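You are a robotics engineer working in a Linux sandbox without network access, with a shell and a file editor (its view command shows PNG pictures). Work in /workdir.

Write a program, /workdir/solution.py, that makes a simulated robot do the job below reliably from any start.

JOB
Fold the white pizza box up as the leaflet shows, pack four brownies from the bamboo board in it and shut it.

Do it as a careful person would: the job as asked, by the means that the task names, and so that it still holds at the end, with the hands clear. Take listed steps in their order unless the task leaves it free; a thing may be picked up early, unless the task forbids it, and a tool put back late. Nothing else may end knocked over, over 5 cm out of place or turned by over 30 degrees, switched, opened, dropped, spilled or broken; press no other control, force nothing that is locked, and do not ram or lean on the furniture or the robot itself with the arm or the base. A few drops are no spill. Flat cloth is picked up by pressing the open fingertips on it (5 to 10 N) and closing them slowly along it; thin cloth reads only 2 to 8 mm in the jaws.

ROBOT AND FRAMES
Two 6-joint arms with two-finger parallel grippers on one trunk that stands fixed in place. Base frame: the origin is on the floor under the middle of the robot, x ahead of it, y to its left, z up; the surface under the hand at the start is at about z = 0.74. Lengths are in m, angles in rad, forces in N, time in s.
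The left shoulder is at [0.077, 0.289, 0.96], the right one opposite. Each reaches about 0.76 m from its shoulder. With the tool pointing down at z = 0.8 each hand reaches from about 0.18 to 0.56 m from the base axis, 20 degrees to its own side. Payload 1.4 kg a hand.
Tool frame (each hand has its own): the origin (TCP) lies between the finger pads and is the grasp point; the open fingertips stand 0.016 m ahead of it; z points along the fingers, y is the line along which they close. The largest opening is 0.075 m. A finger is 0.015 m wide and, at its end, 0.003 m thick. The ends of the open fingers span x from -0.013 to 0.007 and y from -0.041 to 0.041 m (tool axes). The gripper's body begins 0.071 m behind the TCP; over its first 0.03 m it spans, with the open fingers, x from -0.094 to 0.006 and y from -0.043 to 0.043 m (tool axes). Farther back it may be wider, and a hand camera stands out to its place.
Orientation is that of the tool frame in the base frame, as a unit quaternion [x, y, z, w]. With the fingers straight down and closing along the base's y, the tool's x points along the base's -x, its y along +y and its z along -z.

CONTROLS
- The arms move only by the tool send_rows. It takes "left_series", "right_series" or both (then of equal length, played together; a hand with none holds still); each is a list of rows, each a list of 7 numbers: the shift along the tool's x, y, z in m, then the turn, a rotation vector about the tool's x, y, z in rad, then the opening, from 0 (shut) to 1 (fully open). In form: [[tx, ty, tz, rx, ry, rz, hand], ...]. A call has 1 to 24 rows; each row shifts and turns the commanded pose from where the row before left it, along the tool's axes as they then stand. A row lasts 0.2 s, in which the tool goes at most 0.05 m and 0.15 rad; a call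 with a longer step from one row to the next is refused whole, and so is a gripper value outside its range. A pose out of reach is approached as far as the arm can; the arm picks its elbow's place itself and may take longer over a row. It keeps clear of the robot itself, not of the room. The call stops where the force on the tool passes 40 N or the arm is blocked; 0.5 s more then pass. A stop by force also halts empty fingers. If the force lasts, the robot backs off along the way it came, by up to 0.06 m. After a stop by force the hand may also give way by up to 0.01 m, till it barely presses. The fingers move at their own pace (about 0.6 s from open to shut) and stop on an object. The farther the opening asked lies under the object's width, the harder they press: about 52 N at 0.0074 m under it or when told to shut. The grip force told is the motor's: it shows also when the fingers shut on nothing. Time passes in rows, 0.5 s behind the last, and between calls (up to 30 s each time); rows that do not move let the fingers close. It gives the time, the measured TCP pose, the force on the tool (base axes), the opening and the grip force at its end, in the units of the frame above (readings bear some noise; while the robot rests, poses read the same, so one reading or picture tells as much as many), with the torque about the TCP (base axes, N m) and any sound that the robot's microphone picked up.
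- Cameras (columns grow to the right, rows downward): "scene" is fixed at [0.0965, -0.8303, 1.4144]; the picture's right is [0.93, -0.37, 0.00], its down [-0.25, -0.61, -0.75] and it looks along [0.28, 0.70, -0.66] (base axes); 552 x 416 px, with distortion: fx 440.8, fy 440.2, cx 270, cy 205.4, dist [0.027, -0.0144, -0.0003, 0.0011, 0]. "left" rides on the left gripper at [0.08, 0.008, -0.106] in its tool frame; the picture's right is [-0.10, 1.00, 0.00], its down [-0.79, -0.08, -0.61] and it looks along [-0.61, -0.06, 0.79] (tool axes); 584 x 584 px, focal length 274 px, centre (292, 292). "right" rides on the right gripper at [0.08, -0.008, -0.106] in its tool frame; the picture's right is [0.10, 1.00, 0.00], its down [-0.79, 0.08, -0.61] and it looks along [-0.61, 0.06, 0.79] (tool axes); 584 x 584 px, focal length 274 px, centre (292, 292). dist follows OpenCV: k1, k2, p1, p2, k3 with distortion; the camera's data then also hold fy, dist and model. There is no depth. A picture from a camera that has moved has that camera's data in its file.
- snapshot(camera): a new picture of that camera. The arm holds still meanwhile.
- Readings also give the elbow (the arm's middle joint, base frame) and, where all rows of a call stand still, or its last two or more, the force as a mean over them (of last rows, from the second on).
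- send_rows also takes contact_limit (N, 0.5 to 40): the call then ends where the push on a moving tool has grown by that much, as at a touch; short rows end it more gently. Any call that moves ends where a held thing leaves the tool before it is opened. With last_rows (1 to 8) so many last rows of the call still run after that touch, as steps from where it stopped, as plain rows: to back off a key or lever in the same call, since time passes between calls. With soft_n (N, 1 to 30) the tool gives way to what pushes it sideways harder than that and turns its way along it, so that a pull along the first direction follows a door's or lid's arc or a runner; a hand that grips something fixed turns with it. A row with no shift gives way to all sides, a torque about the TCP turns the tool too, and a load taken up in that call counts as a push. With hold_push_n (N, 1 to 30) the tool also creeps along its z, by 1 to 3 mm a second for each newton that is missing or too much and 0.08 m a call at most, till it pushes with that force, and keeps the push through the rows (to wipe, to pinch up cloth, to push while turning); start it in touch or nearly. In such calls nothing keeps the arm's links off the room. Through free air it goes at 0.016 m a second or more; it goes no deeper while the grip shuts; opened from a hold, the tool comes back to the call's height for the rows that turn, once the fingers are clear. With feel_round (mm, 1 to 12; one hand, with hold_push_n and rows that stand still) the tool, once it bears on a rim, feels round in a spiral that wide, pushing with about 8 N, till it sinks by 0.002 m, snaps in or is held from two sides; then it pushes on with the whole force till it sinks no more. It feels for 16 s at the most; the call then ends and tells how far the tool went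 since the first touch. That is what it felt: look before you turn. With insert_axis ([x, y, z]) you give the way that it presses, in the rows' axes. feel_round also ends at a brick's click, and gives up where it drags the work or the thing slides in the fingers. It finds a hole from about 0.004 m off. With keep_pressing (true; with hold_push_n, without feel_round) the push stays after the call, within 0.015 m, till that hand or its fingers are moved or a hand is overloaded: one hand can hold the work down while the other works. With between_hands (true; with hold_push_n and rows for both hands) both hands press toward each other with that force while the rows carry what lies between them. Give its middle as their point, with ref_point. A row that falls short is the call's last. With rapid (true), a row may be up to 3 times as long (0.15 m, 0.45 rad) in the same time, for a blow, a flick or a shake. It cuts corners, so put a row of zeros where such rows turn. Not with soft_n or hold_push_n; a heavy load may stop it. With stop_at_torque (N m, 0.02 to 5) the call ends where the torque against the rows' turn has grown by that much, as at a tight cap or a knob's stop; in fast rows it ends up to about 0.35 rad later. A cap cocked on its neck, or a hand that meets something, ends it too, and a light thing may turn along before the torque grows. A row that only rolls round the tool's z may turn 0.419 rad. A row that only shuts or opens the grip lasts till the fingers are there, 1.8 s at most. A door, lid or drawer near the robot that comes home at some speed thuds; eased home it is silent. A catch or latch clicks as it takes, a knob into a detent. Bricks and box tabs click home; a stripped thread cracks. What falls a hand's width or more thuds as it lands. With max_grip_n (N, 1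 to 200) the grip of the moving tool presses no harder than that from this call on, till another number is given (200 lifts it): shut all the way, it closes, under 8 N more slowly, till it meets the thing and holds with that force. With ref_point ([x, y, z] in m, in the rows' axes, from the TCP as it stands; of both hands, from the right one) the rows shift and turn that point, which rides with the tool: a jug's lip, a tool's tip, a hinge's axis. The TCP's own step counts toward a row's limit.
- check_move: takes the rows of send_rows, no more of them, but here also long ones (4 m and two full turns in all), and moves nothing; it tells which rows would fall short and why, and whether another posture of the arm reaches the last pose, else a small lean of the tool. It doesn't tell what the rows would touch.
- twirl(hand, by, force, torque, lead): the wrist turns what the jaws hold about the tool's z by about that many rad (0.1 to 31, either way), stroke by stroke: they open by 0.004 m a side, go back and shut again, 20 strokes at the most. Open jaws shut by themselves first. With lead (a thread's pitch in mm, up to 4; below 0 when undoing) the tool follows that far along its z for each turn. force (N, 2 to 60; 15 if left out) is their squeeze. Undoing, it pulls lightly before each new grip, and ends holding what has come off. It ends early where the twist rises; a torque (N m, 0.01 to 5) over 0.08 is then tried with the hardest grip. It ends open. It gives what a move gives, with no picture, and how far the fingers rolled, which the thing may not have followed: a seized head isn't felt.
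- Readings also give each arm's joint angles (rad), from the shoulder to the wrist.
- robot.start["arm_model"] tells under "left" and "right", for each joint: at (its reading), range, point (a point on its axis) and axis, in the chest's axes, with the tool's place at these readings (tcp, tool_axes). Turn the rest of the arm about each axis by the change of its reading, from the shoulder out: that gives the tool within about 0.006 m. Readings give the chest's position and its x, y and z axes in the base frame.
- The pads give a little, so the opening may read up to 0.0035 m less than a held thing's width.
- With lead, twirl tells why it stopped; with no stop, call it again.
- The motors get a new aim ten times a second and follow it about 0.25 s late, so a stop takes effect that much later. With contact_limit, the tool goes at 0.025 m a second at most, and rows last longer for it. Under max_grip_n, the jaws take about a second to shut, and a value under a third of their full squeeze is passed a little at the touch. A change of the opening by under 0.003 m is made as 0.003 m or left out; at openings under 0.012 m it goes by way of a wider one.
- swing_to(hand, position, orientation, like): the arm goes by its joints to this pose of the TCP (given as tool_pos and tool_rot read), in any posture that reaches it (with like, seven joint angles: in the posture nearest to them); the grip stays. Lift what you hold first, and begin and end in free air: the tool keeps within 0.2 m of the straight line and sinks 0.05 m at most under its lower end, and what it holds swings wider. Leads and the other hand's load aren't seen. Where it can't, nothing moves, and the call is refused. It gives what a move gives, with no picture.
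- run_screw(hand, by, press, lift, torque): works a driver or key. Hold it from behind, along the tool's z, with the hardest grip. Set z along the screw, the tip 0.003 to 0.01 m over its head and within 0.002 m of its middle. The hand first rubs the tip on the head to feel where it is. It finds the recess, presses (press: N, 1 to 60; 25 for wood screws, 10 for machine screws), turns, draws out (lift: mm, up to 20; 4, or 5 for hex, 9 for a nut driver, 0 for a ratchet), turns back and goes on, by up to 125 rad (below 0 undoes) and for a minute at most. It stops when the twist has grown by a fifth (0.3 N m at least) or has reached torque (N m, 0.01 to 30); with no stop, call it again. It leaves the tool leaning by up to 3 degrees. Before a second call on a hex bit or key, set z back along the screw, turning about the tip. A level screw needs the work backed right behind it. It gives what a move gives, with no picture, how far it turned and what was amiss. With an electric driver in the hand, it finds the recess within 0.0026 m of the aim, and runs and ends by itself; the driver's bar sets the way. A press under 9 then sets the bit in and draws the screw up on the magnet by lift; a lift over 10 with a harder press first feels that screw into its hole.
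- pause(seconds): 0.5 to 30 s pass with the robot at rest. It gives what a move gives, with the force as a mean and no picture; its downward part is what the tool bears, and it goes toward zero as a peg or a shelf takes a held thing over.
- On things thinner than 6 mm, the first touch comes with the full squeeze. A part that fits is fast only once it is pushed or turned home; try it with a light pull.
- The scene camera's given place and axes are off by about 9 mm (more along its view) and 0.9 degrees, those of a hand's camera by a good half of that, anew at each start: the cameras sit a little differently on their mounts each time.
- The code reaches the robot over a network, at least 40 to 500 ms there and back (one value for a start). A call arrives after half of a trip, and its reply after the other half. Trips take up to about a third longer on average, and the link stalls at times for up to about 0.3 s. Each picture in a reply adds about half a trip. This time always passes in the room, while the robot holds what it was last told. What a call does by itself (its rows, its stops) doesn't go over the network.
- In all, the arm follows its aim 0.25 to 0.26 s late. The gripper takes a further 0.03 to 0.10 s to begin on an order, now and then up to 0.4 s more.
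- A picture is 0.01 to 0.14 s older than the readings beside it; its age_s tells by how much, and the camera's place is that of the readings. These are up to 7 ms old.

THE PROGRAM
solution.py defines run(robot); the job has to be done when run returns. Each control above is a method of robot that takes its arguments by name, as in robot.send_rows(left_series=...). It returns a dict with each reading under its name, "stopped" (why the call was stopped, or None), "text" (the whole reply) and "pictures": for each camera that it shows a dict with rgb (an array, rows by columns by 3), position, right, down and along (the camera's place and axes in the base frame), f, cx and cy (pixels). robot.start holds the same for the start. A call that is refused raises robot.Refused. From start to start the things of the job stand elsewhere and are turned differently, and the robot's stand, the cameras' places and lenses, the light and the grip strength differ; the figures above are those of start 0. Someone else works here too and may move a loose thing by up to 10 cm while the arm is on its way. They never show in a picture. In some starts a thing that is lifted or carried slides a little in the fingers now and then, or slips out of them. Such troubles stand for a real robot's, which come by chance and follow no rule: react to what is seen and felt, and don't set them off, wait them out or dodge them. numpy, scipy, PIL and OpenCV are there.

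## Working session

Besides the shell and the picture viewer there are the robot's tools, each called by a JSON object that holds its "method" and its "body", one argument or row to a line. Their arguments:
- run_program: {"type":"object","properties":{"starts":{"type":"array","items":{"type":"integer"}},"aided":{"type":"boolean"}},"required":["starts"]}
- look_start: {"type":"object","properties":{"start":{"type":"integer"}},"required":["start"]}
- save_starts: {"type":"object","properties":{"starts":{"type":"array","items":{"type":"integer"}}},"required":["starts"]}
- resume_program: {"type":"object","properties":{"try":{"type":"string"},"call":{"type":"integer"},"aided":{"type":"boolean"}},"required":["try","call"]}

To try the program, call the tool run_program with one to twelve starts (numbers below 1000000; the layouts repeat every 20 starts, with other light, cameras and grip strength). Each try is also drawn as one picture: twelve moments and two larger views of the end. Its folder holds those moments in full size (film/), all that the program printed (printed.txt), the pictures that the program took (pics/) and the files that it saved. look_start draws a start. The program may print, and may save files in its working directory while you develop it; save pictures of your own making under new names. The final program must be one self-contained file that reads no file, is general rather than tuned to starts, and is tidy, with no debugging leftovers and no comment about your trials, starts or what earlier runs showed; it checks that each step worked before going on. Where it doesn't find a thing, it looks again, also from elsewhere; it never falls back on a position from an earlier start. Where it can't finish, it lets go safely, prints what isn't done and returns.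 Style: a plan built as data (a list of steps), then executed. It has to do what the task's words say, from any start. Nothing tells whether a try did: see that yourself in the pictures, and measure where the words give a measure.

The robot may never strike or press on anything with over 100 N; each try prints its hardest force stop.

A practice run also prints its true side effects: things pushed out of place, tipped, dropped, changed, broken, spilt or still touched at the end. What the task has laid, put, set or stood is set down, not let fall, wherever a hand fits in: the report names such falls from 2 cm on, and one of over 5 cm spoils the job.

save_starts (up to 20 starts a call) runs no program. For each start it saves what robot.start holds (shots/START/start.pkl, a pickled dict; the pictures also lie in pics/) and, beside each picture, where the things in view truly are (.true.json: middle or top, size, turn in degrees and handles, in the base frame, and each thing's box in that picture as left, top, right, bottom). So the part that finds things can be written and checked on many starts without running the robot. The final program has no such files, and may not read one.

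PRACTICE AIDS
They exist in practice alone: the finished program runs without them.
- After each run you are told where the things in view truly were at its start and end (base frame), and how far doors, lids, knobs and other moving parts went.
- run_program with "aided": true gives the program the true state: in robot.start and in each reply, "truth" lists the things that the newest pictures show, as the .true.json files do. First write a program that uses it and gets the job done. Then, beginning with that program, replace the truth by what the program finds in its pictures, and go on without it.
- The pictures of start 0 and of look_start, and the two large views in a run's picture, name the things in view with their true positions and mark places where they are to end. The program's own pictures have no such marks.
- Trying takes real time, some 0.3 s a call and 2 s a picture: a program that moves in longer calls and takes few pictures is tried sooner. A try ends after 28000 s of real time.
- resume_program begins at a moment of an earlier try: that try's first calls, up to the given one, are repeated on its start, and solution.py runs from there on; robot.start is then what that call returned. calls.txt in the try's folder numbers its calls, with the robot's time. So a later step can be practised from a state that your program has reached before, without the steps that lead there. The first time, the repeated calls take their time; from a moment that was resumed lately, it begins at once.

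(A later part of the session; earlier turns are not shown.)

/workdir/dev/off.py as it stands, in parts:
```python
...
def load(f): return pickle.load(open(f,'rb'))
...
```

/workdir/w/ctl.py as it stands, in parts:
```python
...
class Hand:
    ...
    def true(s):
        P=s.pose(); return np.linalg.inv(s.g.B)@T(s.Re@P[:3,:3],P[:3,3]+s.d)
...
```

```bash
cd /workdir; ls; ls w dev runs; cat b lg; wc -l w/*.py; cat w/base.py w/ctl.py w/s1.py
```

```text
__pycache__
b
build.sh
dev
lg
pics
runs
shots
solution.py
start0
tmp
w
dev:
base0.py
ctl0.py
e1.py
e10.py
e11.py
e12.py
e13.py
e14.py
e15.py
e16.py
e2.py
e3.py
e4.py
e5.py
e6.py
e7.py
e8.py
e9.py
errs.py
geo_fit.py
kin0.py
kp.py
model0.py
off.py
rect.py
tail.py
vis0.py

runs:
002_start0
003_start0
004_start0
005_start0
006_start0
007_start0
008_start0
009_start0
010_start0
011_start0
012_start0
013_start0
014_start0
015_start0
016_start0
017_start0
018_start0
019_start0
020_start0
021_start0

w:
base.py
ctl.py
kin.py
model.py
s1.py
vis.py
#!/bin/bash
# ./b "STEPS expr"
cd /workdir; cat w/base.py w/model.py w/kin.py w/vis.py w/ctl.py w/s*.py > solution.py; [ -n "$1" ] && echo "STEPS=[$1]" >> solution.py; python3 -m py_compile solution.py
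#!/bin/bash
cd /workdir; R=$(ls -d runs/* | tail -1); cat $R/log.txt; tail -5 $R/printed.txt
   25 w/base.py
  115 w/ctl.py
   43 w/kin.py
    3 w/model.py
   35 w/s1.py
  145 w/vis.py
  366 total
import numpy as np, pickle, cv2
from scipy.spatial.transform import Rotation as Rot
from PIL import Image
np.set_printoptions(precision=3, suppress=True, linewidth=200)
A=np.array
def rx(d): return cv2.Rodrigues(A([np.radians(d),0,0.]))[0]
def ry(d): return cv2.Rodrigues(A([0.,np.radians(d),0]))[0]
def rz(d): return cv2.Rodrigues(A([0.,0,np.radians(d)]))[0]
def sin(d): return np.sin(np.radians(d))
def cos(d): return np.cos(np.radians(d))
DOWN=np.diag([-1.,1,-1])
def T(Rm,p):
    M=np.eye(4); M[:3,:3]=Rm; M[:3,3]=p; return M
def unit(v):
    v=A(v,float); return v/np.linalg.norm(v)
def att(face,az=0,tilt=0):
    """Fingers down, the hand's back toward `face`, then the tips swung toward `az` by `tilt`."""
    return rz(az)@ry(-tilt)@rz(face-az)@DOWN
LOG=[]
def say(*a):
    LOG.append(' '.join(str(x) for x in a)); open('log.txt','w').write('\n'.join(LOG)+'\n')
def fmt(v,d=0): return '('+','.join(f'{k:.{d}f}' for k in v)+')'
class Stop(Exception): pass
TIP=A([3.,0,16])
def pad(side,w,z=16): return A([3.,side*w/2,z])
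KEY={'far':'left side','near':'right side','far front ear':'left front ear','near front ear':'right front ear','far back ear':'left back ear','near back ear':'right back ear','front':'front wall','rim':'wall top','inner':'inner wall','back':'back wall','lid':'lid','far wing':'left lid wing','near wing':'right lid wing','flap':'lid flap'}
SHORT=dict(zip(KEY,'F N Ff Nf Fb Nb fr rim in bk lid Fw Nw flap'.split()))
KP=A([250,250,150,20,14,12.])
class Hand:
    def __init__(s,g,name,M):
        s.g=g; s.name=name; s.arm=Arm(MODEL[name],CHEST); s.M=M; s.d=np.zeros(3); s.Re=np.eye(3)
        s.cmd=s.pose(); s.opening=s.width if s.width>1 else 0; s.pt=TIP
    def read(s,k): return s.g.last[s.name+'_'+k]
    def pose(s): return T(Rot.from_quat(s.read('tool_rot')).as_matrix(),s.read('tool_pos'))
    @property
    def width(s): return s.read('width')*1000
    @property
    def q(s): return A(s.read('joint angles'))[[0,1,3,4,5,6]]
    def force(s): return s.g.B[:3,:3].T@A(s.g.last.get(s.name+'_mean force',s.read('ft_force')))
    def torque(s): return s.g.B[:3,:3].T@A(s.read('torque'))
    def true(s):
        P=s.pose(); return np.linalg.inv(s.g.B)@T(s.Re@P[:3,:3],P[:3,3]+s.d)
    def where(s,pt=TIP): return xf(s.true(),A(pt)/1000)*1000
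    def at(s,Rm,p,pt=TIP,push=None):
        X=s.g.B@T(Rm,(A(p)-Rm@pt)/1000); P=T(s.Re.T@X[:3,:3],X[:3,3]-s.d); s.pt=pt
        if push is None: return P
        q,_=s.arm.ik(P,s.q); _,J,_=s.arm.fk(q,True); F=s.g.B[:3,:3]@A(push,float)
        d=J@(J.T@np.r_[F,np.cross(P[:3,:3]@pt/1000,F)]/KP)
        return T(cv2.Rodrigues(d[3:])[0]@P[:3,:3],P[:3,3]+d[:3])
    def rows(s,poses,opening=None,step=30,turn=7.5):
        out=[]; cur=s.cmd; ops=np.broadcast_to(s.opening if opening is None else opening,len(poses))
        for P,o in zip(poses,ops):
            d=P[:3,3]-cur[:3,3]; rv=Rot.from_matrix(cur[:3,:3].T@P[:3,:3]).as_rotvec()
            n=max(1,int(np.ceil(max(np.linalg.norm(d)*1000/step,np.degrees(np.linalg.norm(rv))/turn)-1e-6)))
            Rc=cur[:3,:3]
            for i in range(n):
                out.append([*map(float,Rc.T@d/n),*map(float,rv/n),float(np.clip(o/75,0,1))]); Rc=Rc@Rot.from_rotvec(rv/n).as_matrix()
            cur=P
        s.cmd=cur.copy(); s.opening=float(ops[-1])
        return out
    def go(s,poses,opening=None,step=30,turn=7.5,tag=None,**kw):
        if isinstance(poses,np.ndarray): poses=[poses]
        s.g.send({s:s.rows(poses,opening,step,turn)},tag,**kw)
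    def grip(s,opening,force=200,tag=None,n=1): s.go([s.cmd]*n,opening,tag=tag,max_grip_n=force)
    def shift(s,d,**kw):
        P=s.cmd.copy(); P[:3,3]+=s.g.B[:3,:3]@A(d)/1000; s.go(P,**kw)
    def back(s,mm,**kw): s.go(s.cmd@T(np.eye(3),[0,0,-mm/1000]),**kw)
    def path(s,P):
        """Poses along the straight line in joint space to P."""
        q0=s.arm.ik(s.cmd,s.q)[0]; q1,m=s.arm.ik(P)
        if m<0: say('unreachable',s.name,fmt(P[:3,3],3),fmt(np.degrees(q1)),m); raise Stop()
        out=[]; prev=s.cmd
        for t in np.linspace(0,1,101)[1:-1]:
            X=s.arm.fk(q0+t*(q1-q0))
            if np.linalg.norm(X[:3,3]-prev[:3,3])>0.035 or np.linalg.norm(cv2.Rodrigues(prev[:3,:3].T@X[:3,:3])[0])>0.11: out.append(X); prev=X
        return out+[P]
    def travel(s,*Ps,opening=None,**kw):
        rows=[]
        for P in Ps: rows+=s.rows(s.path(P),opening,49,8.5)
        s.g.send({s:rows},**kw)
    def sync(s):
        P=s.pose(); s.g.note(s.g.r.swing_to(hand=s.name,position=P[:3,3].tolist(),orientation=Rot.from_matrix(P[:3,:3]).as_quat().tolist())); s.cmd=P
    def look(s,name=None):
        g=s.g; p=g.snap(s.name,name); X=s.true()
        r=fit(p,X@s.M,g.ang,sig=(0.004,0.03),reach=(20,14,9,6,4,3,3),pivot=X[:3,3])
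        if r is None: say('  look failed'); return
        Xw=g.B@r['C']@np.linalg.inv(s.M); P=s.pose()
        if r['n']>0.6*r['of']: s.d=Xw[:3,3]-P[:3,3]; s.Re=Xw[:3,:3]@P[:3,:3].T
        if g.verbose or r['n']<0.6*r['of']: say('  look',s.name,r['n'],r['of'],fmt(r['x'][:3]*1000,1),fmt(np.degrees(r['x'][3:]),1),'sd',fmt(np.sqrt(np.diag(r['cov'])[:3])*1000,1))
    def show(s,tag=''):
        g=s.g; e=g.B[:3,:3].T@(s.pose()[:3,3]-s.cmd[:3,3])*1000
        say(f"[{g.n}] {tag} {s.name[0].upper()}{fmt(s.where(s.pt))} e{fmt(e)} F{fmt(s.force())} w{s.width:.0f} g{s.read('grip_force'):.0f} |",g.news())
class Rig:
    verbose=False
    def __init__(g,robot):
        g.r=robot; g.n=0; g.ang={}; g.shown={}; g.truth={}; g.brownies=[]; fresh=robot.start['time']<0.1
        g.note(robot.start if fresh else robot.pause(seconds=0.5)); g.snap('scene')
        g.L,g.R=[Hand(g,h,A(MOUNT[h])) for h in ('left','right')]
        for h in (g.L,g.R):
            if fresh: h.M=calibrate_mount(robot.start['pictures'][h.name],h.pose(),h.width/1000)[0]
            else: h.sync()
    def note(g,r,moved=True):
        if moved: g.last=r
        g.n+=1; th=r.get('truth') or []; g.truth={t['name'].replace('white pizza box ',''):t for t in th}
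        g.ang.update({k:g.truth[v]['now'] for k,v in KEY.items() if v in g.truth})
        g.brownies=[t for t in th if t['name']=='brownie'] or g.brownies
    def box(g):
        th=g.truth; src=[];dst=[]
        for n,k,q in [('white pizza box','centre',(0,0)),('left side','pivot',(86.5,0)),('right side','pivot',(-86.5,0)),('back wall','pivot',(0,-91.5)),('front wall','pivot',(0,91.5))]:
            if n in th: src.append(A(q)/1000); dst.append(A(th[n][k]).ravel()[:2])
        if len(src)<3: return
        src=A(src)@[1,1j]; dst=A(dst)@[1,1j]; z=((dst-dst.mean())*np.conj(src-src.mean())).sum(); z/=abs(z); o=dst.mean()-z*src.mean()
        g.B=T(rz(np.degrees(np.angle(z))),[o.real,o.imag,0.74])
    def news(g):
        b=g.truth.get('white pizza box'); now={SHORT[k]:f'{v:.0f}'.replace('-0','0') for k,v in g.ang.items()}
        if b: now['box']=f"{fmt(A(b['centre'])*1000-[0,0,740])}{(b['yaw']+360)%360-180:.0f}t{b['tilt']}"
        out=' '.join(f'{k}={v}' for k,v in now.items() if v!=g.shown.get(k,'0')); g.shown.update(now); return out
    def snap(g,c,name=None):
        r=g.r.snapshot(camera=c); g.note(r,False); g.box(); p=r['pictures'][c]
        if name: pickle.dump(dict(pic=p,last={k:v for k,v in g.last.items() if k!='pictures'},truth=r.get('truth'),B=g.B,ang=dict(g.ang)),open(name+'.pkl','wb'))
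        return p
    def send(g,rows,tag=None,**kw):
        n=max(map(len,rows.values()))
        for h,r in rows.items(): r+=[[0.]*6+[r[-1][6]]]*(n-len(r))
        for i in range(0,n,24):
            g.note(g.r.send_rows(**{h.name+'_series':r[i:i+24] for h,r in rows.items()},**kw))
            x=[l for l in g.last['text'].split('\n') if not l.startswith(('left_','right_','chest','time','left joints','right joints','stops so'))]
            if x: say('   !',' / '.join(x)[:330])
            if g.last['stopped'] or 'out of reach' in g.last['text']:
                for h in rows: h.show(tag); h.cmd=h.pose()
                raise Stop()
        if tag is not None:
            for h in rows: h.show(tag)
def run(robot):
    g=Rig(robot)
    try:
        for step in STEPS:
            say('==',step[0].__name__,*step[1:],f'@{g.n}'); step[0](g,*step[1:])
    except Stop: say('STOPPED')
    g.snap('scene','end'); say(f'[{g.n}] end',g.news())
PARK={'left':T(att(-10),[0.30,0.17,0.95]),'right':T(att(10),[0.30,-0.36,0.97])}
def park(g,*names):
    for n in names: h=g.L if n=='L' else g.R; h.travel(PARK[h.name])
def raise_side(g,wall):
    h=g.R; sg=1 if wall=='far' else -1; L=48.5; v=-10
    def at(t,w,d,dz=0,F=0):
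        Rt=att(90,0,sg*t); side=-np.sign(Rt[0,1])*sg
        return h.at(Rt,[sg*(86.5-d),v,2.8+dz],pad(side,w),[0,0,-F] if F else None)
    h.travel(at(0,65,12,75),opening=65,max_grip_n=200)
    for k in range(7):
        a=g.ang[wall]; flat=a<3; d=12 if a<25 else 7; w0=min(75,d+L*cos(a)+(4.5 if flat else 8)); t=-3.3 if flat else -1
        h.go(at(t,w0,d,12+L*sin(a)*(k>0)),w0,max_grip_n=200); h.look(); g.snap('scene')
        h.go(at(t,w0,d,4)); h.go(at(t,w0,d,0),step=3)
        h.go(at(t,w0,d,0,10),step=4); dz=0
        s=np.linalg.norm(at(t,w0,d,0,20)[:3,3]-at(t,w0,d,0,10)[:3,3])
        dz=np.clip((h.force()[2]-13)*0.3,-2,3)
        for i in range(6):
            h.go(at(t,w0,d,dz,19),step=4)
            if not flat or 0.5+sg*h.torque()[1]/(w0/1000*h.force()[2])>0.55: break
            t+=0.7
        h.grip(0,11,tag=f'squeeze dz{dz:.1f} t{t:.1f}')
        if a>34:
            h.go([at(t,w,d,dz,15) for w in np.linspace(h.width,12,5)],max_grip_n=14,tag='close')
            h.go([at(4,8,d-3,dz,8),at(8,3,3,0)],max_grip_n=25,tag='roll')
            if h.width<8:
                h.go(at(19,3,4,4),tag='over'); h.go(at(0,3,3,5)); h.go(at(0,55,6,6),55,max_grip_n=200,tag='let go'); break
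        else:
            s=L*sin(a); wf=lambda t: d*cos(t)+np.sqrt(L*L-(s+d*sin(t))**2)
            ts=np.linspace(t,36,19)[1:]
            h.go([at(x,wf(x),d,dz,19) for x in ts[:6]],max_grip_n=11,tag='roll')
            h.go([at(x,wf(x),d,dz,19) for x in ts[6:]],max_grip_n=9,tag='roll')
        w=h.width; t=36 if a<=34 else 8
        h.go([at(t,w,d,1),at(t,w+8,d,6)],[w,w+8],max_grip_n=200); h.go(at(0,65,d,45),65,tag='up')
    h.go(at(0,55,6,75))
STEPS=[(raise_side,'near'),(raise_side,'far'),(park,'R')]
```

```bash
cd /workdir; cat w/kin.py w/vis.py; head -c 1500 w/model.py; cat tmp/v.py; cat dev/off.py
```

```text
class Arm:
    """Analytic kinematics from the arm model."""
    def __init__(s,model,chest):
        k=[0,1,3,4,5,6]
        s.at=A(model['at'])[k]; s.rng=A(model['range'])[k]; s.pt=A(model['point'])[k]+A(chest); s.ax=A([unit(a) for a in A(model['axis'])[k]])
        s.T0=T(A(model['tool_axes']).T,A(model['tcp'])+A(chest))
        u,_,vt=np.linalg.svd(s.T0[:3,:3]); s.T0[:3,:3]=u@vt
    def fk(s,q,jac=False):
        M=np.eye(4); pts=[]; axs=[]
        for i in range(6):
            pts.append(M[:3,:3]@s.pt[i]+M[:3,3]); axs.append(M[:3,:3]@s.ax[i])
            Rm=cv2.Rodrigues(s.ax[i]*(q[i]-s.at[i]))[0]
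            M=M@T(Rm,s.pt[i]-Rm@s.pt[i])
        M=M@s.T0
        if jac:
            axs=A(axs); pts=A(pts)
            return M,np.vstack([np.cross(axs,M[:3,3]-pts).T,axs.T]),pts
        return M
    def ik(s,P,q=None):
        q=s.at.copy() if q is None else A(q,float)
        for it in range(60):
            M,J,_=s.fk(q,True)
            e=np.r_[P[:3,3]-M[:3,3],cv2.Rodrigues(P[:3,:3]@M[:3,:3].T)[0].ravel()*0.2]
            if np.linalg.norm(e)<1e-5: break
            J[3:]*=0.2
            dq=np.linalg.solve(J.T@J+1e-5*np.eye(6),J.T@e)
            q=q+dq*min(1,0.3/np.abs(dq).max())
        margin=np.minimum(q-s.rng[:,0],s.rng[:,1]-q)
        return q,(margin.min() if np.linalg.norm(e)<1e-3 else -9)
def hand_balls(w):
    """Spheres (x, y, z, radius) round the gripper and its camera, in the tool frame."""
    b=[(-0.044,0,-0.105,0.06),(-0.044,0,-0.166,0.045),(0.087,0,-0.116,0.032),(0.03,0,-0.13,0.03)]
    for s in (-1,1):
        b+=[(x,s*(w/2+y),z,r) for x,y,z,r in ((0.001,0.001,0.011,0.005),(-0.004,0.004,-0.008,0.010),(-0.012,0.008,-0.033,0.018),(-0.02,0.01,-0.06,0.026))]
    return A(b)
def arm_balls(arm,q,w):
    M,_,p=arm.fk(q,True); b=hand_balls(w); out=[np.c_[b[:,:3]@M[:3,:3].T+M[:3,3],b[:,3]]]
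    for a,c,r,n in ((p[1],p[2],0.05,5),(p[2],p[3],0.045,7),(p[3],p[4],0.045,3)):
        out.append(np.c_[np.linspace(a,c,n),np.full(n,r)])
    return np.vstack(out)
def gap(a,b):
    D=np.linalg.norm(a[:,None,:3]-b[None,:,:3],axis=2)-a[:,None,3]-b[None,:,3]
    return D.min(),np.unravel_index(D.argmin(),D.shape)
CARD=0.0028
def _mirror(poly): return [(-u,v) for u,v in poly][::-1]
def _blank():
    """name: (parent, point on the crease, crease axis, outline, indices of outline edges that are creases); mm, flat."""
    side=[(86.5,-88.2),(135,-88.2),(135,88.2),(86.5,88.2)]
    fear=[(90.5,88.2),(133,88.2),(133,128.2),(123,148.2),(90.5,148.2)]
    bear=[(90.1,-88.2),(90.1,-144.2),(123,-144.2),(133,-124.2),(133,-88.2)]
    wing=[(81.2,-145.8),(81.2,-307.6),(122.4,-291.3),(122.4,-190),(109,-165.5),(100.5,-155.4),(91.4,-148.8)]
    P={'base':(None,(0,0),(1,0),[(-86.5,-91.5),(86.5,-91.5),(86.5,91.5),(-86.5,91.5)],(0,1,2,3)),
       'far':('base',(86.5,0),(0,-1),side,(0,2,3)),
       'near':('base',(-86.5,0),(0,1),_mirror(side),(0,2,3)),
       'far front ear':('far',(0,88.2),(1,0),fear,(0,)),
       'near front ear':('near',(0,88.2),(1,0),_mirror(fear),(3,)),
       'far back ear':('far',(0,-88.2),(-1,0),bear,(4,)),
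       'near back ear':('near',(0,-88.2),(-1,0),_mirror(bear),(4,)),
       'front':('base',(0,91.5),(1,0),[(-88.8,91.5),(88.8,91.5),(88.8,139.7),(-88.8,139.7)],(0,2)),
       'rim':('front',(0,139.7),(1,0),[(-84.6,139.7),(84.6,139.7),(84.6,146.5),(-84.6,146.5)],(0,2)),
       'inner':('rim',(0,146.5),(1,0),[(-84.6,146.5),(84.6,146.5),(81.2,192.8),(-81.2,192.8)],(0,2)),
       'back':('base',(0,-91.5),(-1,0),[(-86.5,-140),(86.5,-140),(86.5,-91.5),(-86.5,-91.5)],(0,2)),
       'lid':('back',(0,-140),(-1,0),[(-81.2,-313.4),(81.2,-313.4),(81.2,-140),(-81.2,-140)],(0,1,2,3)),
       'far wing':('lid',(81.2,0),(0,-1),wing,(0,)),
       'near wing':('lid',(-81.2,0),(0,1),_mirror(wing),(5,)),
       'flap':('lid',(0,-313.4),(-1,0),[(-66,-353.3),(66,-353.3),(77.7,-313.4),(-77.7,-313.4)],(2,))}
    return P
BLANK=_blank(); NAMES=list(BLANK)
EXTRA=[('inner',[(-31,192.8),(31,192.8)][::-1]),('inner',[(64,195.6),(32,195.6)]),('inner',[(-32,195.6),(-64,195.6)]),('inner',[(81.2,192.8),(66,192.8)]),('inner',[(-66,192.8),(-81.2,192.8)])]
for sg in (1,-1):
    a,b=sorted((sg*29.7,sg*66))
    EXTRA+=[('base',[(b,82.7),(a,82.7)]),('base',[(a,87),(b,87)]),('base',[(a,82.7),(a,87)]),('base',[(b,87),(b,82.7)])]
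def panel_frames(ang):
    F={}
    for n,(par,p,ax,_,_) in BLANK.items():
        if par is None: F[n]=np.eye(4); continue
        Rm=cv2.Rodrigues(A([*ax,0.])*np.radians(ang.get(n,0)))[0]; c=A([p[0]/1000,p[1]/1000,CARD/2])
        F[n]=F[par]@T(Rm,c-Rm@c)
    return F
def _samples(step=3.0):
    pts=[];nrm=[];own=[];seg=[]
    segs=[(n,poly[i],poly[(i+1)%len(poly)]) for n,(_,_,_,poly,cr) in BLANK.items() for i in range(len(poly)) if i not in cr]+[(n,*e) for n,e in EXTRA]
    for j,(n,a,b) in enumerate(segs):
        a=A(a,float);b=A(b,float);L=np.linalg.norm(b-a);k=max(1,int((L-3)/step));d=(b-a)/L
        for t in (np.arange(k)+.5)/k:
            pts.append(a+d*(1.5+t*(L-3)));nrm.append([d[1],-d[0]]);own.append(NAMES.index(n));seg.append(j)
    return A(pts)/1000,A(nrm),A(own),A(seg),segs
S_PT,S_N,S_OWN,S_SEG,SEGS=_samples()
def cam_pose(p): return T(np.linalg.qr(A([p['right'],p['down'],p['along']]).T)[0]*np.sign(np.diag(np.linalg.qr(A([p['right'],p['down'],p['along']]).T)[1])),p['position'])
def to_pixels(p,X):
    x=X[...,0]/X[...,2]; y=X[...,1]/X[...,2]
    if p.get('dist') is not None:
        k1,k2,p1,p2,k3=p['dist']; r=np.minimum(x*x+y*y,1.5); q=1+k1*r+k2*r*r+k3*r**3
        x,y=x*q+2*p1*x*y+p2*(r+2*x*x),y*q+p1*(r+2*y*y)+2*p2*x*y
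    return np.stack([p['f']*x+p['cx']-.5,p.get('fy',p['f'])*y+p['cy']-.5],-1)
def xf(M,X): return X@M[:3,:3].T+M[:3,3]
def ray_hits(F,eye,X,grow=0.0):
    """For each panel: ray parameter (1 at X) where eye->X crosses it, nan where it does not."""
    out=np.full((len(NAMES),len(X)),np.nan)
    for i,n in enumerate(NAMES):
        Mi=np.linalg.inv(F[n]); e=xf(Mi,eye); d=xf(Mi,X)-e
        t=(CARD/2-e[2])/np.where(np.abs(d[:,2])<1e-9,1e-9,d[:,2]); q=e[:2]+t[:,None]*d[:,:2]
        poly=A(BLANK[n][3])/1000; ed=np.roll(poly,-1,0)-poly; ed/=np.linalg.norm(ed,axis=1)[:,None]
        ins=((ed[None,:,0]*(q[:,None,1]-poly[None,:,1])-ed[None,:,1]*(q[:,None,0]-poly[None,:,0]))>-grow).all(1)&(t>0)
        out[i,ins]=t[ins]
    return out
def edge_points(C,ang):
    """Outline samples on the faces that look at the camera C (box frame): points, outward steps, seen?, over card?"""
    F=panel_frames(ang); eye=C[:3,3]; X=np.zeros((len(S_PT),3)); N=X.copy(); face=np.zeros(len(X))
    for i,n in enumerate(NAMES):
        m=S_OWN==i; e=xf(np.linalg.inv(F[n]),eye); z=CARD if e[2]>CARD/2 else 0.
        X[m]=xf(F[n],np.c_[S_PT[m],np.full(m.sum(),z)]); N[m]=np.c_[S_N[m],np.zeros(m.sum())]@F[n][:3,:3].T
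        face[m]=abs(e[2]-z)/np.linalg.norm(X[m]-eye,axis=1)
    dist=np.linalg.norm(X-eye,axis=1)
    h=ray_hits(F,eye,X,0.001); h[S_OWN,np.arange(len(X))]=np.nan
    seen=~((h-1)*dist<-0.001).any(0)&(face>0.12)
    h=ray_hits(F,eye,X+N*0.003); h[S_OWN,np.arange(len(X))]=np.nan
    return X,N,seen,np.isfinite(h).any(0),F
def ancestors(n):
    return [] if n is None or n=='base' else [n]+ancestors(BLANK[n][0])
def prepare(p):
    rgb=cv2.GaussianBlur(p['rgb'].astype(np.float32),(0,0),0.7)
    p['blue']=np.log(rgb[...,2]+12); p['chroma']=np.log((rgb[...,2]+6)/(rgb[...,0]+6))
    v=rgb.max(2); p['dark']=cv2.dilate(cv2.morphologyEx((v<0.30*np.percentile(v,90)).astype(np.uint8),cv2.MORPH_OPEN,np.ones((6,6),np.uint8)),np.ones((7,7),np.uint8)).astype(np.float32)
def look(im,uv): return cv2.remap(im,uv[...,0].astype(np.float32),uv[...,1].astype(np.float32),cv2.INTER_LINEAR,borderMode=cv2.BORDER_REPLICATE)
def fit(p,C0,ang0,free={},sig=(0.012,0.06),reach=(28,20,14,9,6,4,3,3),pivot=None,debug=False):
    """Camera pose in the box frame (and the hinge angles in free: name -> sigma) from the card's outline."""
    if 'blue' not in p: prepare(p)
    C=C0.copy(); ang=dict(ang0); H,W=p['blue'].shape; fr=list(free); x=np.zeros(6+len(fr))
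    prior=1/A([sig[0]]*3+[sig[1]]*3+[np.radians(free[k]) for k in fr]); pivot=C0[:3,3] if pivot is None else pivot
    for R_ in reach:
        X,N,seen,over,F=edge_points(C,ang); Ci=np.linalg.inv(C); Xc=xf(Ci,X)
        uv=to_pixels(p,Xc); 
        tan=to_pixels(p,xf(Ci,X+1e-4*A([F[NAMES[o]][:3,:3]@[-n[1],n[0],0] for o,n in zip(S_OWN,S_N)])))-uv
        n2=np.c_[tan[:,1],-tan[:,0]]; n2/=np.linalg.norm(n2,axis=1)[:,None]+1e-12
        n2*=np.sign(((to_pixels(p,xf(Ci,X+1e-4*N))-uv)*n2).sum(1))[:,None]
        ok=seen&(Xc[:,2]>0.03)&(uv>3).all(1)&(uv[:,0]<W-4)&(uv[:,1]<H-4)
        i=np.flatnonzero(ok)
        if len(i)<10: return None
        s=np.arange(-R_-1,R_+1.01,0.5); line=uv[i,None]+s[None,:,None]*n2[i,None]
        t2=np.c_[-n2[i,1],n2[i,0]][:,None]
        b=(look(p['blue'],line)+look(p['blue'],line+t2*1.5)+look(p['blue'],line-t2*1.5))/3; g=(b[:,:-4]-b[:,4:]); dk=look(p['dark'],line)[:,2:-2]>0; s=s[2:-2]
        g=np.where(dk,0,g); sc=np.minimum(g,0.35+0.1*g)*np.exp(-0.5*(s/(R_*0.9))**2)
        k=np.clip(sc.argmax(1),1,len(s)-2); r=np.arange(len(i))
        den=g[r,k-1]-2*g[r,k]+g[r,k+1]; off=s[k]+np.clip(0.5*(g[r,k-1]-g[r,k+1])/np.where(den<-1e-6,den,-1),-1,1)*0.5
        good=(g[r,k]>0.08)&~dk[r,k-1]&~dk[r,k+1]&(k>1)&(k<len(s)-2); w0=good*np.where(over[i],0.4,1.)
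        z=Xc[i,2]; gp=np.c_[n2[i]*p['f']/z[:,None],-(n2[i]*Xc[i,:2]).sum(1)*p['f']/z**2]@C[:3,:3].T
        J=[-gp,-np.cross(X[i]-pivot-x[:3],gp)]
        for kname in fr:
            par,pp,ax=BLANK[kname][:3]; a3=F[kname][:3,:3]@[*ax,0]; c=xf(F[kname],A([pp[0]/1000,pp[1]/1000,CARD/2]))
            m=A([kname in ancestors(n) for n in NAMES])[S_OWN[i]]
            J.append((m*(np.cross(a3,X[i]-c)*gp).sum(1))[:,None])
        J=np.hstack(J); dx=np.zeros(len(x))
        for it in range(6):
            res=off-J@dx; c=max(0.7,R_/3*0.75**it); w=w0/(1+(res/c)**2)**2*0.25/max(1,c/1.0)**2
            Hm=J.T@(J*w[:,None])+np.diag(prior**2); dx=np.linalg.solve(Hm,J.T@(w*off)-prior**2*x)
        x+=dx; Rm=cv2.Rodrigues(x[3:6])[0]; C=T(Rm@C0[:3,:3],pivot+x[:3]+Rm@(C0[:3,3]-pivot))
        for j,kname in enumerate(fr): ang[kname]=ang0.get(kname,0)+np.degrees(x[6+j])
    res=off-J@dx; inl=good&(np.abs(res)<1.5); vis=~dk[:,len(s)//2]
    return dict(C=C,ang=ang,n=int(inl.sum()),of=int(vis.sum()),rms=float(np.sqrt(np.mean(res[inl]**2))) if inl.any() else 9,cov=np.linalg.inv(Hm),i=i,res=res,good=good,inl=inl,scale=z/p['f'],uv=uv[i],x=x)
def overlay(p,C,ang,r=None,k=2):
    im=cv2.resize(p['rgb'],None,fx=k,fy=k,interpolation=cv2.INTER_CUBIC)
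    X,N,seen,over,F=edge_points(C,ang); Xc=xf(np.linalg.inv(C),X); uv=to_pixels(p,Xc)
    col={} if r is None else dict(zip(r['i'],r['inl']))
    for j in np.flatnonzero(seen&(Xc[:,2]>0.02)):
        if np.abs(uv[j]).max()<2000: cv2.circle(im,tuple(np.round((uv[j]+.5)*k-.5).astype(int).tolist()),1,(0,200,0) if col.get(j) else (255,0,0),-1)
    return im
APEX=A([0.0065,0.0014,0.013])
def find_apex(p,guess,half=36,k=4):
    x0,y0=int(guess[0])-half,int(guess[1])-half
    im=cv2.resize(cv2.GaussianBlur(p['rgb'][y0:y0+2*half+20,x0:x0+2*half,0].astype(np.float32),(0,0),0.6),None,fx=k,fy=k,interpolation=cv2.INTER_CUBIC)
    lo,hi=np.percentile(im,3),np.percentile(im,70)
    m=cv2.morphologyEx((im<lo+0.36*(hi-lo)).astype(np.uint8),cv2.MORPH_OPEN,cv2.getStructuringElement(cv2.MORPH_ELLIPSE,(3*k+1,3*k+1)))
    n,lab=cv2.connectedComponents(m); cnt=np.bincount(lab[-1],minlength=n); cnt[0]=0
    if cnt.max()==0: return None
    ys,xs=np.nonzero(lab==cnt.argmax()); top=ys.min()
    if top<2: return None
    return A([xs[ys<top+1.5*k].mean()+.5,top])/k-.5+[x0,y0]
def ray(p,uv): return A([(uv[0]+.5-p['cx'])/p['f'],(uv[1]+.5-p['cy'])/p['f'],1.])
def calibrate_mount(p,P,width):
    """Camera in the tool frame, from where the open fingertips show."""
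    M=np.linalg.inv(P)@cam_pose(p); tips=A([APEX*[1,s,1]+[0,s*width/2,0] for s in (-1,1)])
    uv=[find_apex(p,g) for g in to_pixels(p,xf(np.linalg.inv(M),tips))]
    if uv[0] is None or uv[1] is None: return None
    r=[M[:3,:3]@ray(p,q) for q in uv]
    lam,res=np.linalg.lstsq(np.c_[-r[0],r[1]],tips[1]-tips[0],rcond=None)[:2]
    pos=(tips[0]-lam[0]*r[0]+tips[1]-lam[1]*r[1])/2
    return T(M[:3,:3],pos),pos-M[:3,3],np.sqrt(res.sum()),uv
MODEL={'left': {'at': [0.55397, 0.2988, 0.0, 1.5879, 1.25245, 1.56696, 0.55135], 'range': [[-2.58309, 3.01942], [-1.53589, 2.05949], [0.0, 0.0], [0.03491, 3.05433], [-1.53589, 1.53589], [0.03491, 3.10669], [-2.05949, 2.05949]], 'point': [[0.06, 0.3, -0.0409], [0.077, 0.2895, 0.0], [0.077, 0.2895, 0.0], [0.1431, 0.2486, 0.2523], [0.357, 0.1163, 0.2332], [0.3907, 0.0954, 0.1593], [0.3571, 0.116, 0.1239]], 'axis': [[0.0, 0.0, -1.0], [0.5261, 0.8504, 0.0], [0.0, 0.0, 0.0], [0.5261, 0.8504, 0.0], [0.5261, 0.8504, 0.0], [0.8504, -0.5261, 0.0024], [-0.0001, 0.0045, 1.0]], 'slides': [False, False, False, False, False, False, False], 'tcp': [0.3132, 0.1156, -0.0071], 'tool_axes': [[-1.0, 0.0026, -0.0001], [0.0026, 1.0, -0.0045], [0.0001, -0.0045, -1.0]]}, 'right': {'at': [0.35465, 0.34278, 0.0, 1.53013, 1.26746, 1.56818, 0.35273], 'range': [[-2.58309, 3.01942], [-1.53589, 2.05949], [0.0, 0.0], [0.03491, 3.05433], [-1.53589, 1.53589], [0.03491, 3.10669], [-2.05949, 2.05949]], 'point': [[0.06, -0.3, -0.0409], [0.0787, -0.293, 0.0], [0.0787, -0.293, 0.0], [0.162, -0.2622, 0.2486], [0.3981, -0.1748, 0.233], [0.4352, -0.1611, 0.159], [0.3981, -0.1747, 0.1237]], 'axis': [[0.0, 0.0, 1.0], [-0.3473, 0.9378, 0.0], [0.0, 0.0, 0.0], [-0.3473, 0.9378, 0.0], [-0.3473, 0.9378, 0.0], [-0.9378, -0.3473, -0.0011], [0.0001, 0.0029, -1.0]], 'slides': [False, False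, False, False, False, False, False], 'tcp': [0.3542, -0.1744, -0.0073], 'tool_axes': [[-1.0, -0.002, -0.0001], [-0.002, 1.0, 0.0029], [0.0001exec(open('/workdir/dev/off.py').read())
import sys
ims=[load(f)['pic']['rgb'] if f.endswith('pkl') else A(Image.open(f).convert('RGB')) for f in sys.argv[2:]]
sheet(ims,int(sys.argv[1]))
exec(open('/workdir/dev/base0.py').read()); exec(open('/workdir/dev/kin0.py').read())
S0=pickle.load(open('/workdir/shots/0/start.pkl','rb'))
ARM={h:Arm(S0['arm_model'][h],S0['chest position']) for h in ('left','right')}
def tip(Rm,p): return T(Rm,A(p)-Rm@A([0,0,0.016]))
exec(open('/workdir/dev/vis0.py').read())
def load(f): return pickle.load(open(f,'rb'))
def sheet(ims,cols,name='tmp/a.png',scale=1):
    h=max(i.shape[0] for i in ims); w=max(i.shape[1] for i in ims); rows=-(-len(ims)//cols)
    W=np.zeros((h*rows,w*cols,3),np.uint8)
    for i,m in enumerate(ims): W[(i//cols)*h:(i//cols)*h+m.shape[0],(i%cols)*w:(i%cols)*w+m.shape[1]]=m
    if scale!=1: W=cv2.resize(W,None,fx=scale,fy=scale,interpolation=cv2.INTER_AREA if scale<1 else cv2.INTER_CUBIC)
    Image.fromarray(W).save('/workdir/'+name)
```

```bash
cd /workdir; ./lg; ls runs/021_start0 runs/021_start0/film; tail -8 runs/021_start0/calls.txt; python3 - <<'E'
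import json
t=json.load(open('shots/0/pics/000_scene.true.json')) if True else None
for x in (t if isinstance(t,list) else t.get('things',t)): print(json.dumps(x)[:420])
E
ls shots/0/pics
```

```text
== raise_side near @2
[13] squeeze dz1.9 t-1.9 R(-77,-10,1) e(15,-4,6) F(-1,1,24) w58 g9 | box=(395,-186,1)-2t0
[14] roll R(-78,-9,3) e(0,-5,9) F(-1,3,23) w57 g14 | N=16 box=(395,-187,1)-2t0
[15] roll R(-76,-7,2) e(-21,-6,25) F(3,3,20) w39 g0 | N=14 box=(396,-187,1)-2t0
[17] up R(-75,-9,47) e(-1,1,-1) F(1,0,0) w65 g0 | box=(398,-189,2)-2t0
[25] squeeze dz-0.8 t-1.0 R(-75,-13,-0) e(16,-6,7) F(-2,1,26) w57 g8 | N=15 box=(398,-188,1)-2t0
[26] roll R(-78,-12,2) e(-2,-8,10) F(-1,3,27) w56 g9 | N=31
[27] roll R(-76,-11,5) e(-22,-9,30) F(5,5,30) w51 g5 | N=62 box=(398,-189,1)-2t0
[29] up R(-75,-10,48) e(-0,-0,0) F(1,1,-0) w66 g0 | N=28 box=(396,-190,2)-2t0
[37] squeeze dz0.7 t-1.0 R(-79,-11,2) e(16,-5,7) F(0,1,21) w48 g11 | box=(395,-190,1)-2t0
[38] roll R(-82,-11,3) e(-2,-7,10) F(-0,2,25) w46 g10 | N=44
[39] roll R(-83,-10,6) e(-24,-8,29) F(3,3,25) w38 g10 | N=68 box=(397,-190,1)-2t0
[41] up R(-79,-9,47) e(0,1,-0) F(2,-0,0) w65 g0 | N=33 box=(399,-192,2)-2t0
[49] squeeze dz-1.1 t-1.0 R(-80,-12,0) e(14,-7,8) F(-2,2,26) w44 g7 | N=34 box=(398,-191,1)-2t0
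[50] roll R(-84,-12,2) e(-3,-9,10) F(0,4,29) w42 g6 | N=49
[51] roll R(-84,-10,5) e(-25,-8,31) F(5,3,27) w35 g12 | N=77 box=(399,-192,1)-2t0
[53] up R(-80,-9,48) e(-0,0,-0) F(2,0,-1) w65 g0 | N=38 box=(402,-193,2)-3t0
[61] squeeze dz0.5 t-1.0 R(-67,-10,2) e(26,-5,6) F(1,0,21) w5 g12 | N=84 box=(401,-192,1)-3t0
[62] close R(-82,-9,1) e(5,-3,6) F(0,2,17) w5 g11 | N=88
[63] roll R(-82,-12,4) e(1,-2,1) F(-3,-1,2) w2 g26 | N=96 box=(407,-196,2)-3t0
[64] over R(-79,-12,9) e(3,-2,2) F(0,1,3) w3 g28 | F=1 N=104 box=(410,-197,3)-3t1
[66] let go R(-81,-11,9) e(-1,-1,1) F(1,1,-1) w55 g0 | N=54 box=(408,-195,2)-3t0
== raise_side far @67
[77] squeeze dz-0.3 t-2.6 R(71,-10,-1) e(-3,-6,17) F(-0,2,23) w61 g12 | box=(408,-195,1)-3t0
[78] roll R(71,-11,-3) e(13,-5,16) F(1,2,24) w60 g7 | F=18
[79] roll R(65,-9,-14) e(27,2,20) F(1,-0,11) w27 g0 | F=14 box=(404,-195,1)-3t0
[81] up R(74,-10,49) e(-1,0,1) F(-4,-1,-0) w65 g0 | box=(401,-196,2)-2t0
[89] squeeze dz0.7 t-1.0 R(69,-12,-0) e(-3,-7,16) F(0,2,24) w60 g15 | box=(401,-196,1)-2t0
[90] roll R(72,-11,-2) e(15,-4,16) F(-1,-0,23) w54 g12 | F=30 box=(400,-196,1)-2t0
[91] roll R(73,-8,-7) e(34,3,25) F(4,-1,11) w44 g10 | F=49 box=(393,-196,1)-2t0
[93] up R(74,-10,49) e(-0,-0,1) F(-4,-1,2) w64 g0 | F=20 box=(389,-196,1)-1t0
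[101] squeeze dz-0.1 t-1.0 R(69,-11,0) e(-3,-7,16) F(-0,2,24) w58 g13 | 
[102] roll R(71,-12,-2) e(14,-5,16) F(-0,1,24) w56 g12 | F=38
[103] roll R(74,-8,-6) e(35,2,26) F(2,-1,15) w42 g6 | F=61 box=(382,-196,1)-1t0
[105] up R(74,-10,48) e(-1,0,0) F(-2,-1,-1) w65 g0 | F=29 box=(377,-196,2)-1t0
[113] squeeze dz0.6 t-1.0 R(74,-10,-0) e(-3,-6,15) F(1,2,24) w48 g14 | F=30 box=(377,-196,1)-1t0
[114] roll R(78,-10,-3) e(17,-4,14) F(-1,1,23) w40 g11 | F=44 box=(375,-196,1)0t0
[115] roll R(79,-8,-5) e(35,2,26) F(-3,-2,21) w35 g17 | F=72
[117] up R(79,-10,48) e(-1,1,1) F(-2,0,0) w65 g0 | F=35 box=(369,-196,2)0t0
[125] squeeze dz0.3 t-1.0 R(73,-11,-0) e(-3,-6,14) F(1,2,24) w45 g11 | box=(369,-196,1)0t0
[126] close R(91,-9,0) e(18,-3,11) F(3,-1,19) w40 g7 | F=43 box=(367,-196,1)0t0
[127] roll R(92,-10,8) e(8,1,5) F(2,1,8) w20 g7 | F=73 box=(365,-196,1)0t0
[129] up R(78,-8,47) e(-2,2,-0) F(-3,-1,0) w65 g0 | F=37 box=(353,-197,2)1t0
[137] squeeze dz-0.1 t-1.0 R(57,-11,2) e(-18,-7,14) F(-1,2,25) w9 g13 | F=84 box=(353,-197,1)1t0
[138] close R(76,-11,0) e(4,-5,10) F(-1,1,20) w8 g10 | F=89
[139] roll R(81,-10,2) e(-2,-0,-0) F(3,1,-0) w2 g52 | F=97 box=(349,-198,2)1t0
[140] over R(80,-9,7) e(-2,1,1) F(3,0,4) w3 g29 | F=103 bk=1 box=(347,-198,5)2t2
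[142] let go R(79,-9,9) e(-1,1,0) F(-2,-1,-0) w55 g0 | F=51 bk=0 box=(341,-198,2)3t0
== park R @143
[145] end 
runs/021_start0:
calls.txt
end.pkl
film
film.png
log.txt
pics
printed.txt
solution.py

runs/021_start0/film:
00_0s.png
01_10s.png
02_36s.png
03_56s.png
04_75s.png
05_95s.png
06_117s.png
07_137s.png
08_157s.png
09_177s.png
10_205s.png
11_226s.png
137 216.3 s send_rows
138 217.4 s send_rows
139 218.4 s send_rows
140 219.6 s send_rows
141 220.9 s send_rows
142 222.1 s send_rows
143 225.3 s send_rows
144 225.4 s snapshot
{"name": "white pizza box", "centre": [0.397, -0.187, 0.741], "size": [0.173, 0.183, 0.003], "yaw": 178.0, "tilt": 0, "foot_top_z": [0.74, 0.743], "box": [232, 183, 337, 256]}
{"name": "brownie", "centre": [0.341, 0.063, 0.762], "size": [0.05, 0.05, 0.02], "yaw": -86.0, "tilt": 0, "foot_top_z": [0.752, 0.772], "box": [210, 141, 236, 162]}
{"name": "white pizza box inside", "top": [0.397, -0.188, 0.743], "size": [0.146, 0.146], "yaw": 178.0}
{"name": "brownie", "centre": [0.426, 0.071, 0.762], "size": [0.05, 0.05, 0.02], "yaw": -81.0, "tilt": 0, "foot_top_z": [0.752, 0.772], "box": [241, 132, 268, 153]}
{"name": "brownie", "centre": [0.417, 0.157, 0.762], "size": [0.05, 0.05, 0.02], "yaw": -88.0, "tilt": 0, "foot_top_z": [0.752, 0.772], "box": [228, 118, 252, 136]}
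{"name": "brownie", "centre": [0.333, 0.148, 0.762], "size": [0.05, 0.05, 0.02], "yaw": -79.0, "tilt": 0, "foot_top_z": [0.752, 0.772], "box": [198, 124, 223, 144]}
{"name": "bamboo board", "centre": [0.38, 0.11, 0.746], "size": [0.18, 0.18, 0.012], "yaw": -83.0, "tilt": 0, "foot_top_z": [0.74, 0.752], "box": [188, 118, 279, 173]}
{"name": "white pizza box right side", "centre": [0.286, -0.182, 0.741], "moves": "turns", "axis": [0.04, 1.0, 0.0], "pivot": [0.31, -0.183, 0.741], "now": 0.0, "shut_open": [90.0, 0.0], "box": [213, 199, 258, 261]}
{"name": "white pizza box front wall", "centre": [0.402, -0.071, 0.741], "moves": "turns", "axis": [1.0, -0.04, 0.0], "pivot": [0.401, -0.095, 0.741], "now": -0.0, "shut_open": [90.0, 0.0], "box": [227, 171, 304, 198]}
{"name": "white pizza box right front ear", "centre": [0.291, -0.065, 0.741], "handles": [[0.296, -0.042, 0.741]], "moves": "turns", "axis": [1.0, -0.04, 0.0], "pivot": [0.289, -0.094, 0.741], "now": -0.0, "shut_open": [90.0, 0.0], "box": [209, 183, 231, 203]}
{"name": "white pizza box back wall", "centre": [0.392, -0.302, 0.741], "moves": "turns", "axis": [-1.0, 0.04, 0.0], "pivot": [0.393, -0.278, 0.741], "now": -0.0, "shut_open": [90.0, 0.0], "box": [258, 237, 348, 275]}
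{"name": "white pizza box wall top", "centre": [0.403, -0.044, 0.741], "moves": "turns", "axis": [1.0, -0.04, 0.0], "pivot": [0.403, -0.047, 0.741], "now": -0.0, "shut_open": [90.0, 0.0], "box": [227, 169, 295, 184]}
{"name": "white pizza box right back ear", "centre": [0.282, -0.297, 0.741], "handles": [[0.285, -0.318, 0.741]], "moves": "turns", "axis": [-1.0, 0.04, 0.0], "pivot": [0.282, -0.27, 0.741], "now": 0.0, "shut_open": [90.0, 0.0], "box": [236, 255, 265, 281]}
{"name": "white pizza box left side", "centre": [0.507, -0.191, 0.741], "moves": "turns", "axis": [-0.04, -1.0, 0.0], "pivot": [0.483, -0.19, 0.741], "now": 0.0, "shut_open": [90.0, 0.0], "box": [304, 180, 358, 236]}
{"name": "white pizza box inner wall", "centre": [0.404, -0.017, 0.741], "handles": [[0.405, -0.001, 0.741]], "moves": "turns", "axis": [1.0, -0.04, 0.0], "pivot": [0.403, -0.04, 0.741], "now": 0.0, "shut_open": [90.0, 0.0], "box": [224, 159, 294, 182]}
{"name": "white pizza box left front ear", "centre": [0.512, -0.074, 0.741], "handles": [[0.503, -0.051, 0.741]], "moves": "turns", "axis": [1.0, -0.04, 0.0], "pivot": [0.512, -0.103, 0.741], "now": -0.0, "shut_open": [90.0, 0.0], "box": [296, 166, 322, 183]}
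000_left.json
000_left.png
000_left.true.json
000_right.json
000_right.png
000_right.true.json
000_scene.json
000_scene.png
000_scene.true.json
```

View /workdir/start0/pics/000_scene.png

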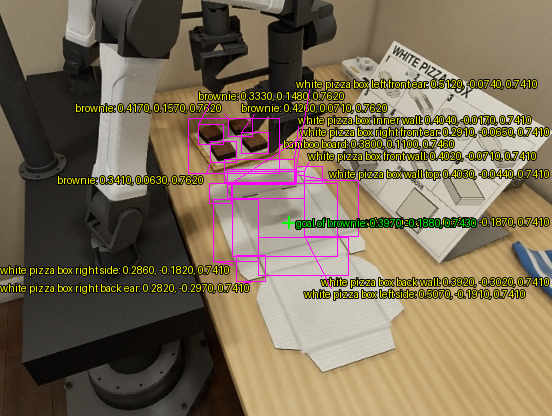

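```bash
cd /workdir; python3 tmp/v.py 1 runs/021_start0/end.pkl; python3 -c "
from PIL import Image
im=Image.open('tmp/a.png').crop((150,60,450,400)).resize((900,1020),Image.LANCZOS); im.save('tmp/a.png')"
```

```text
(no output)
```

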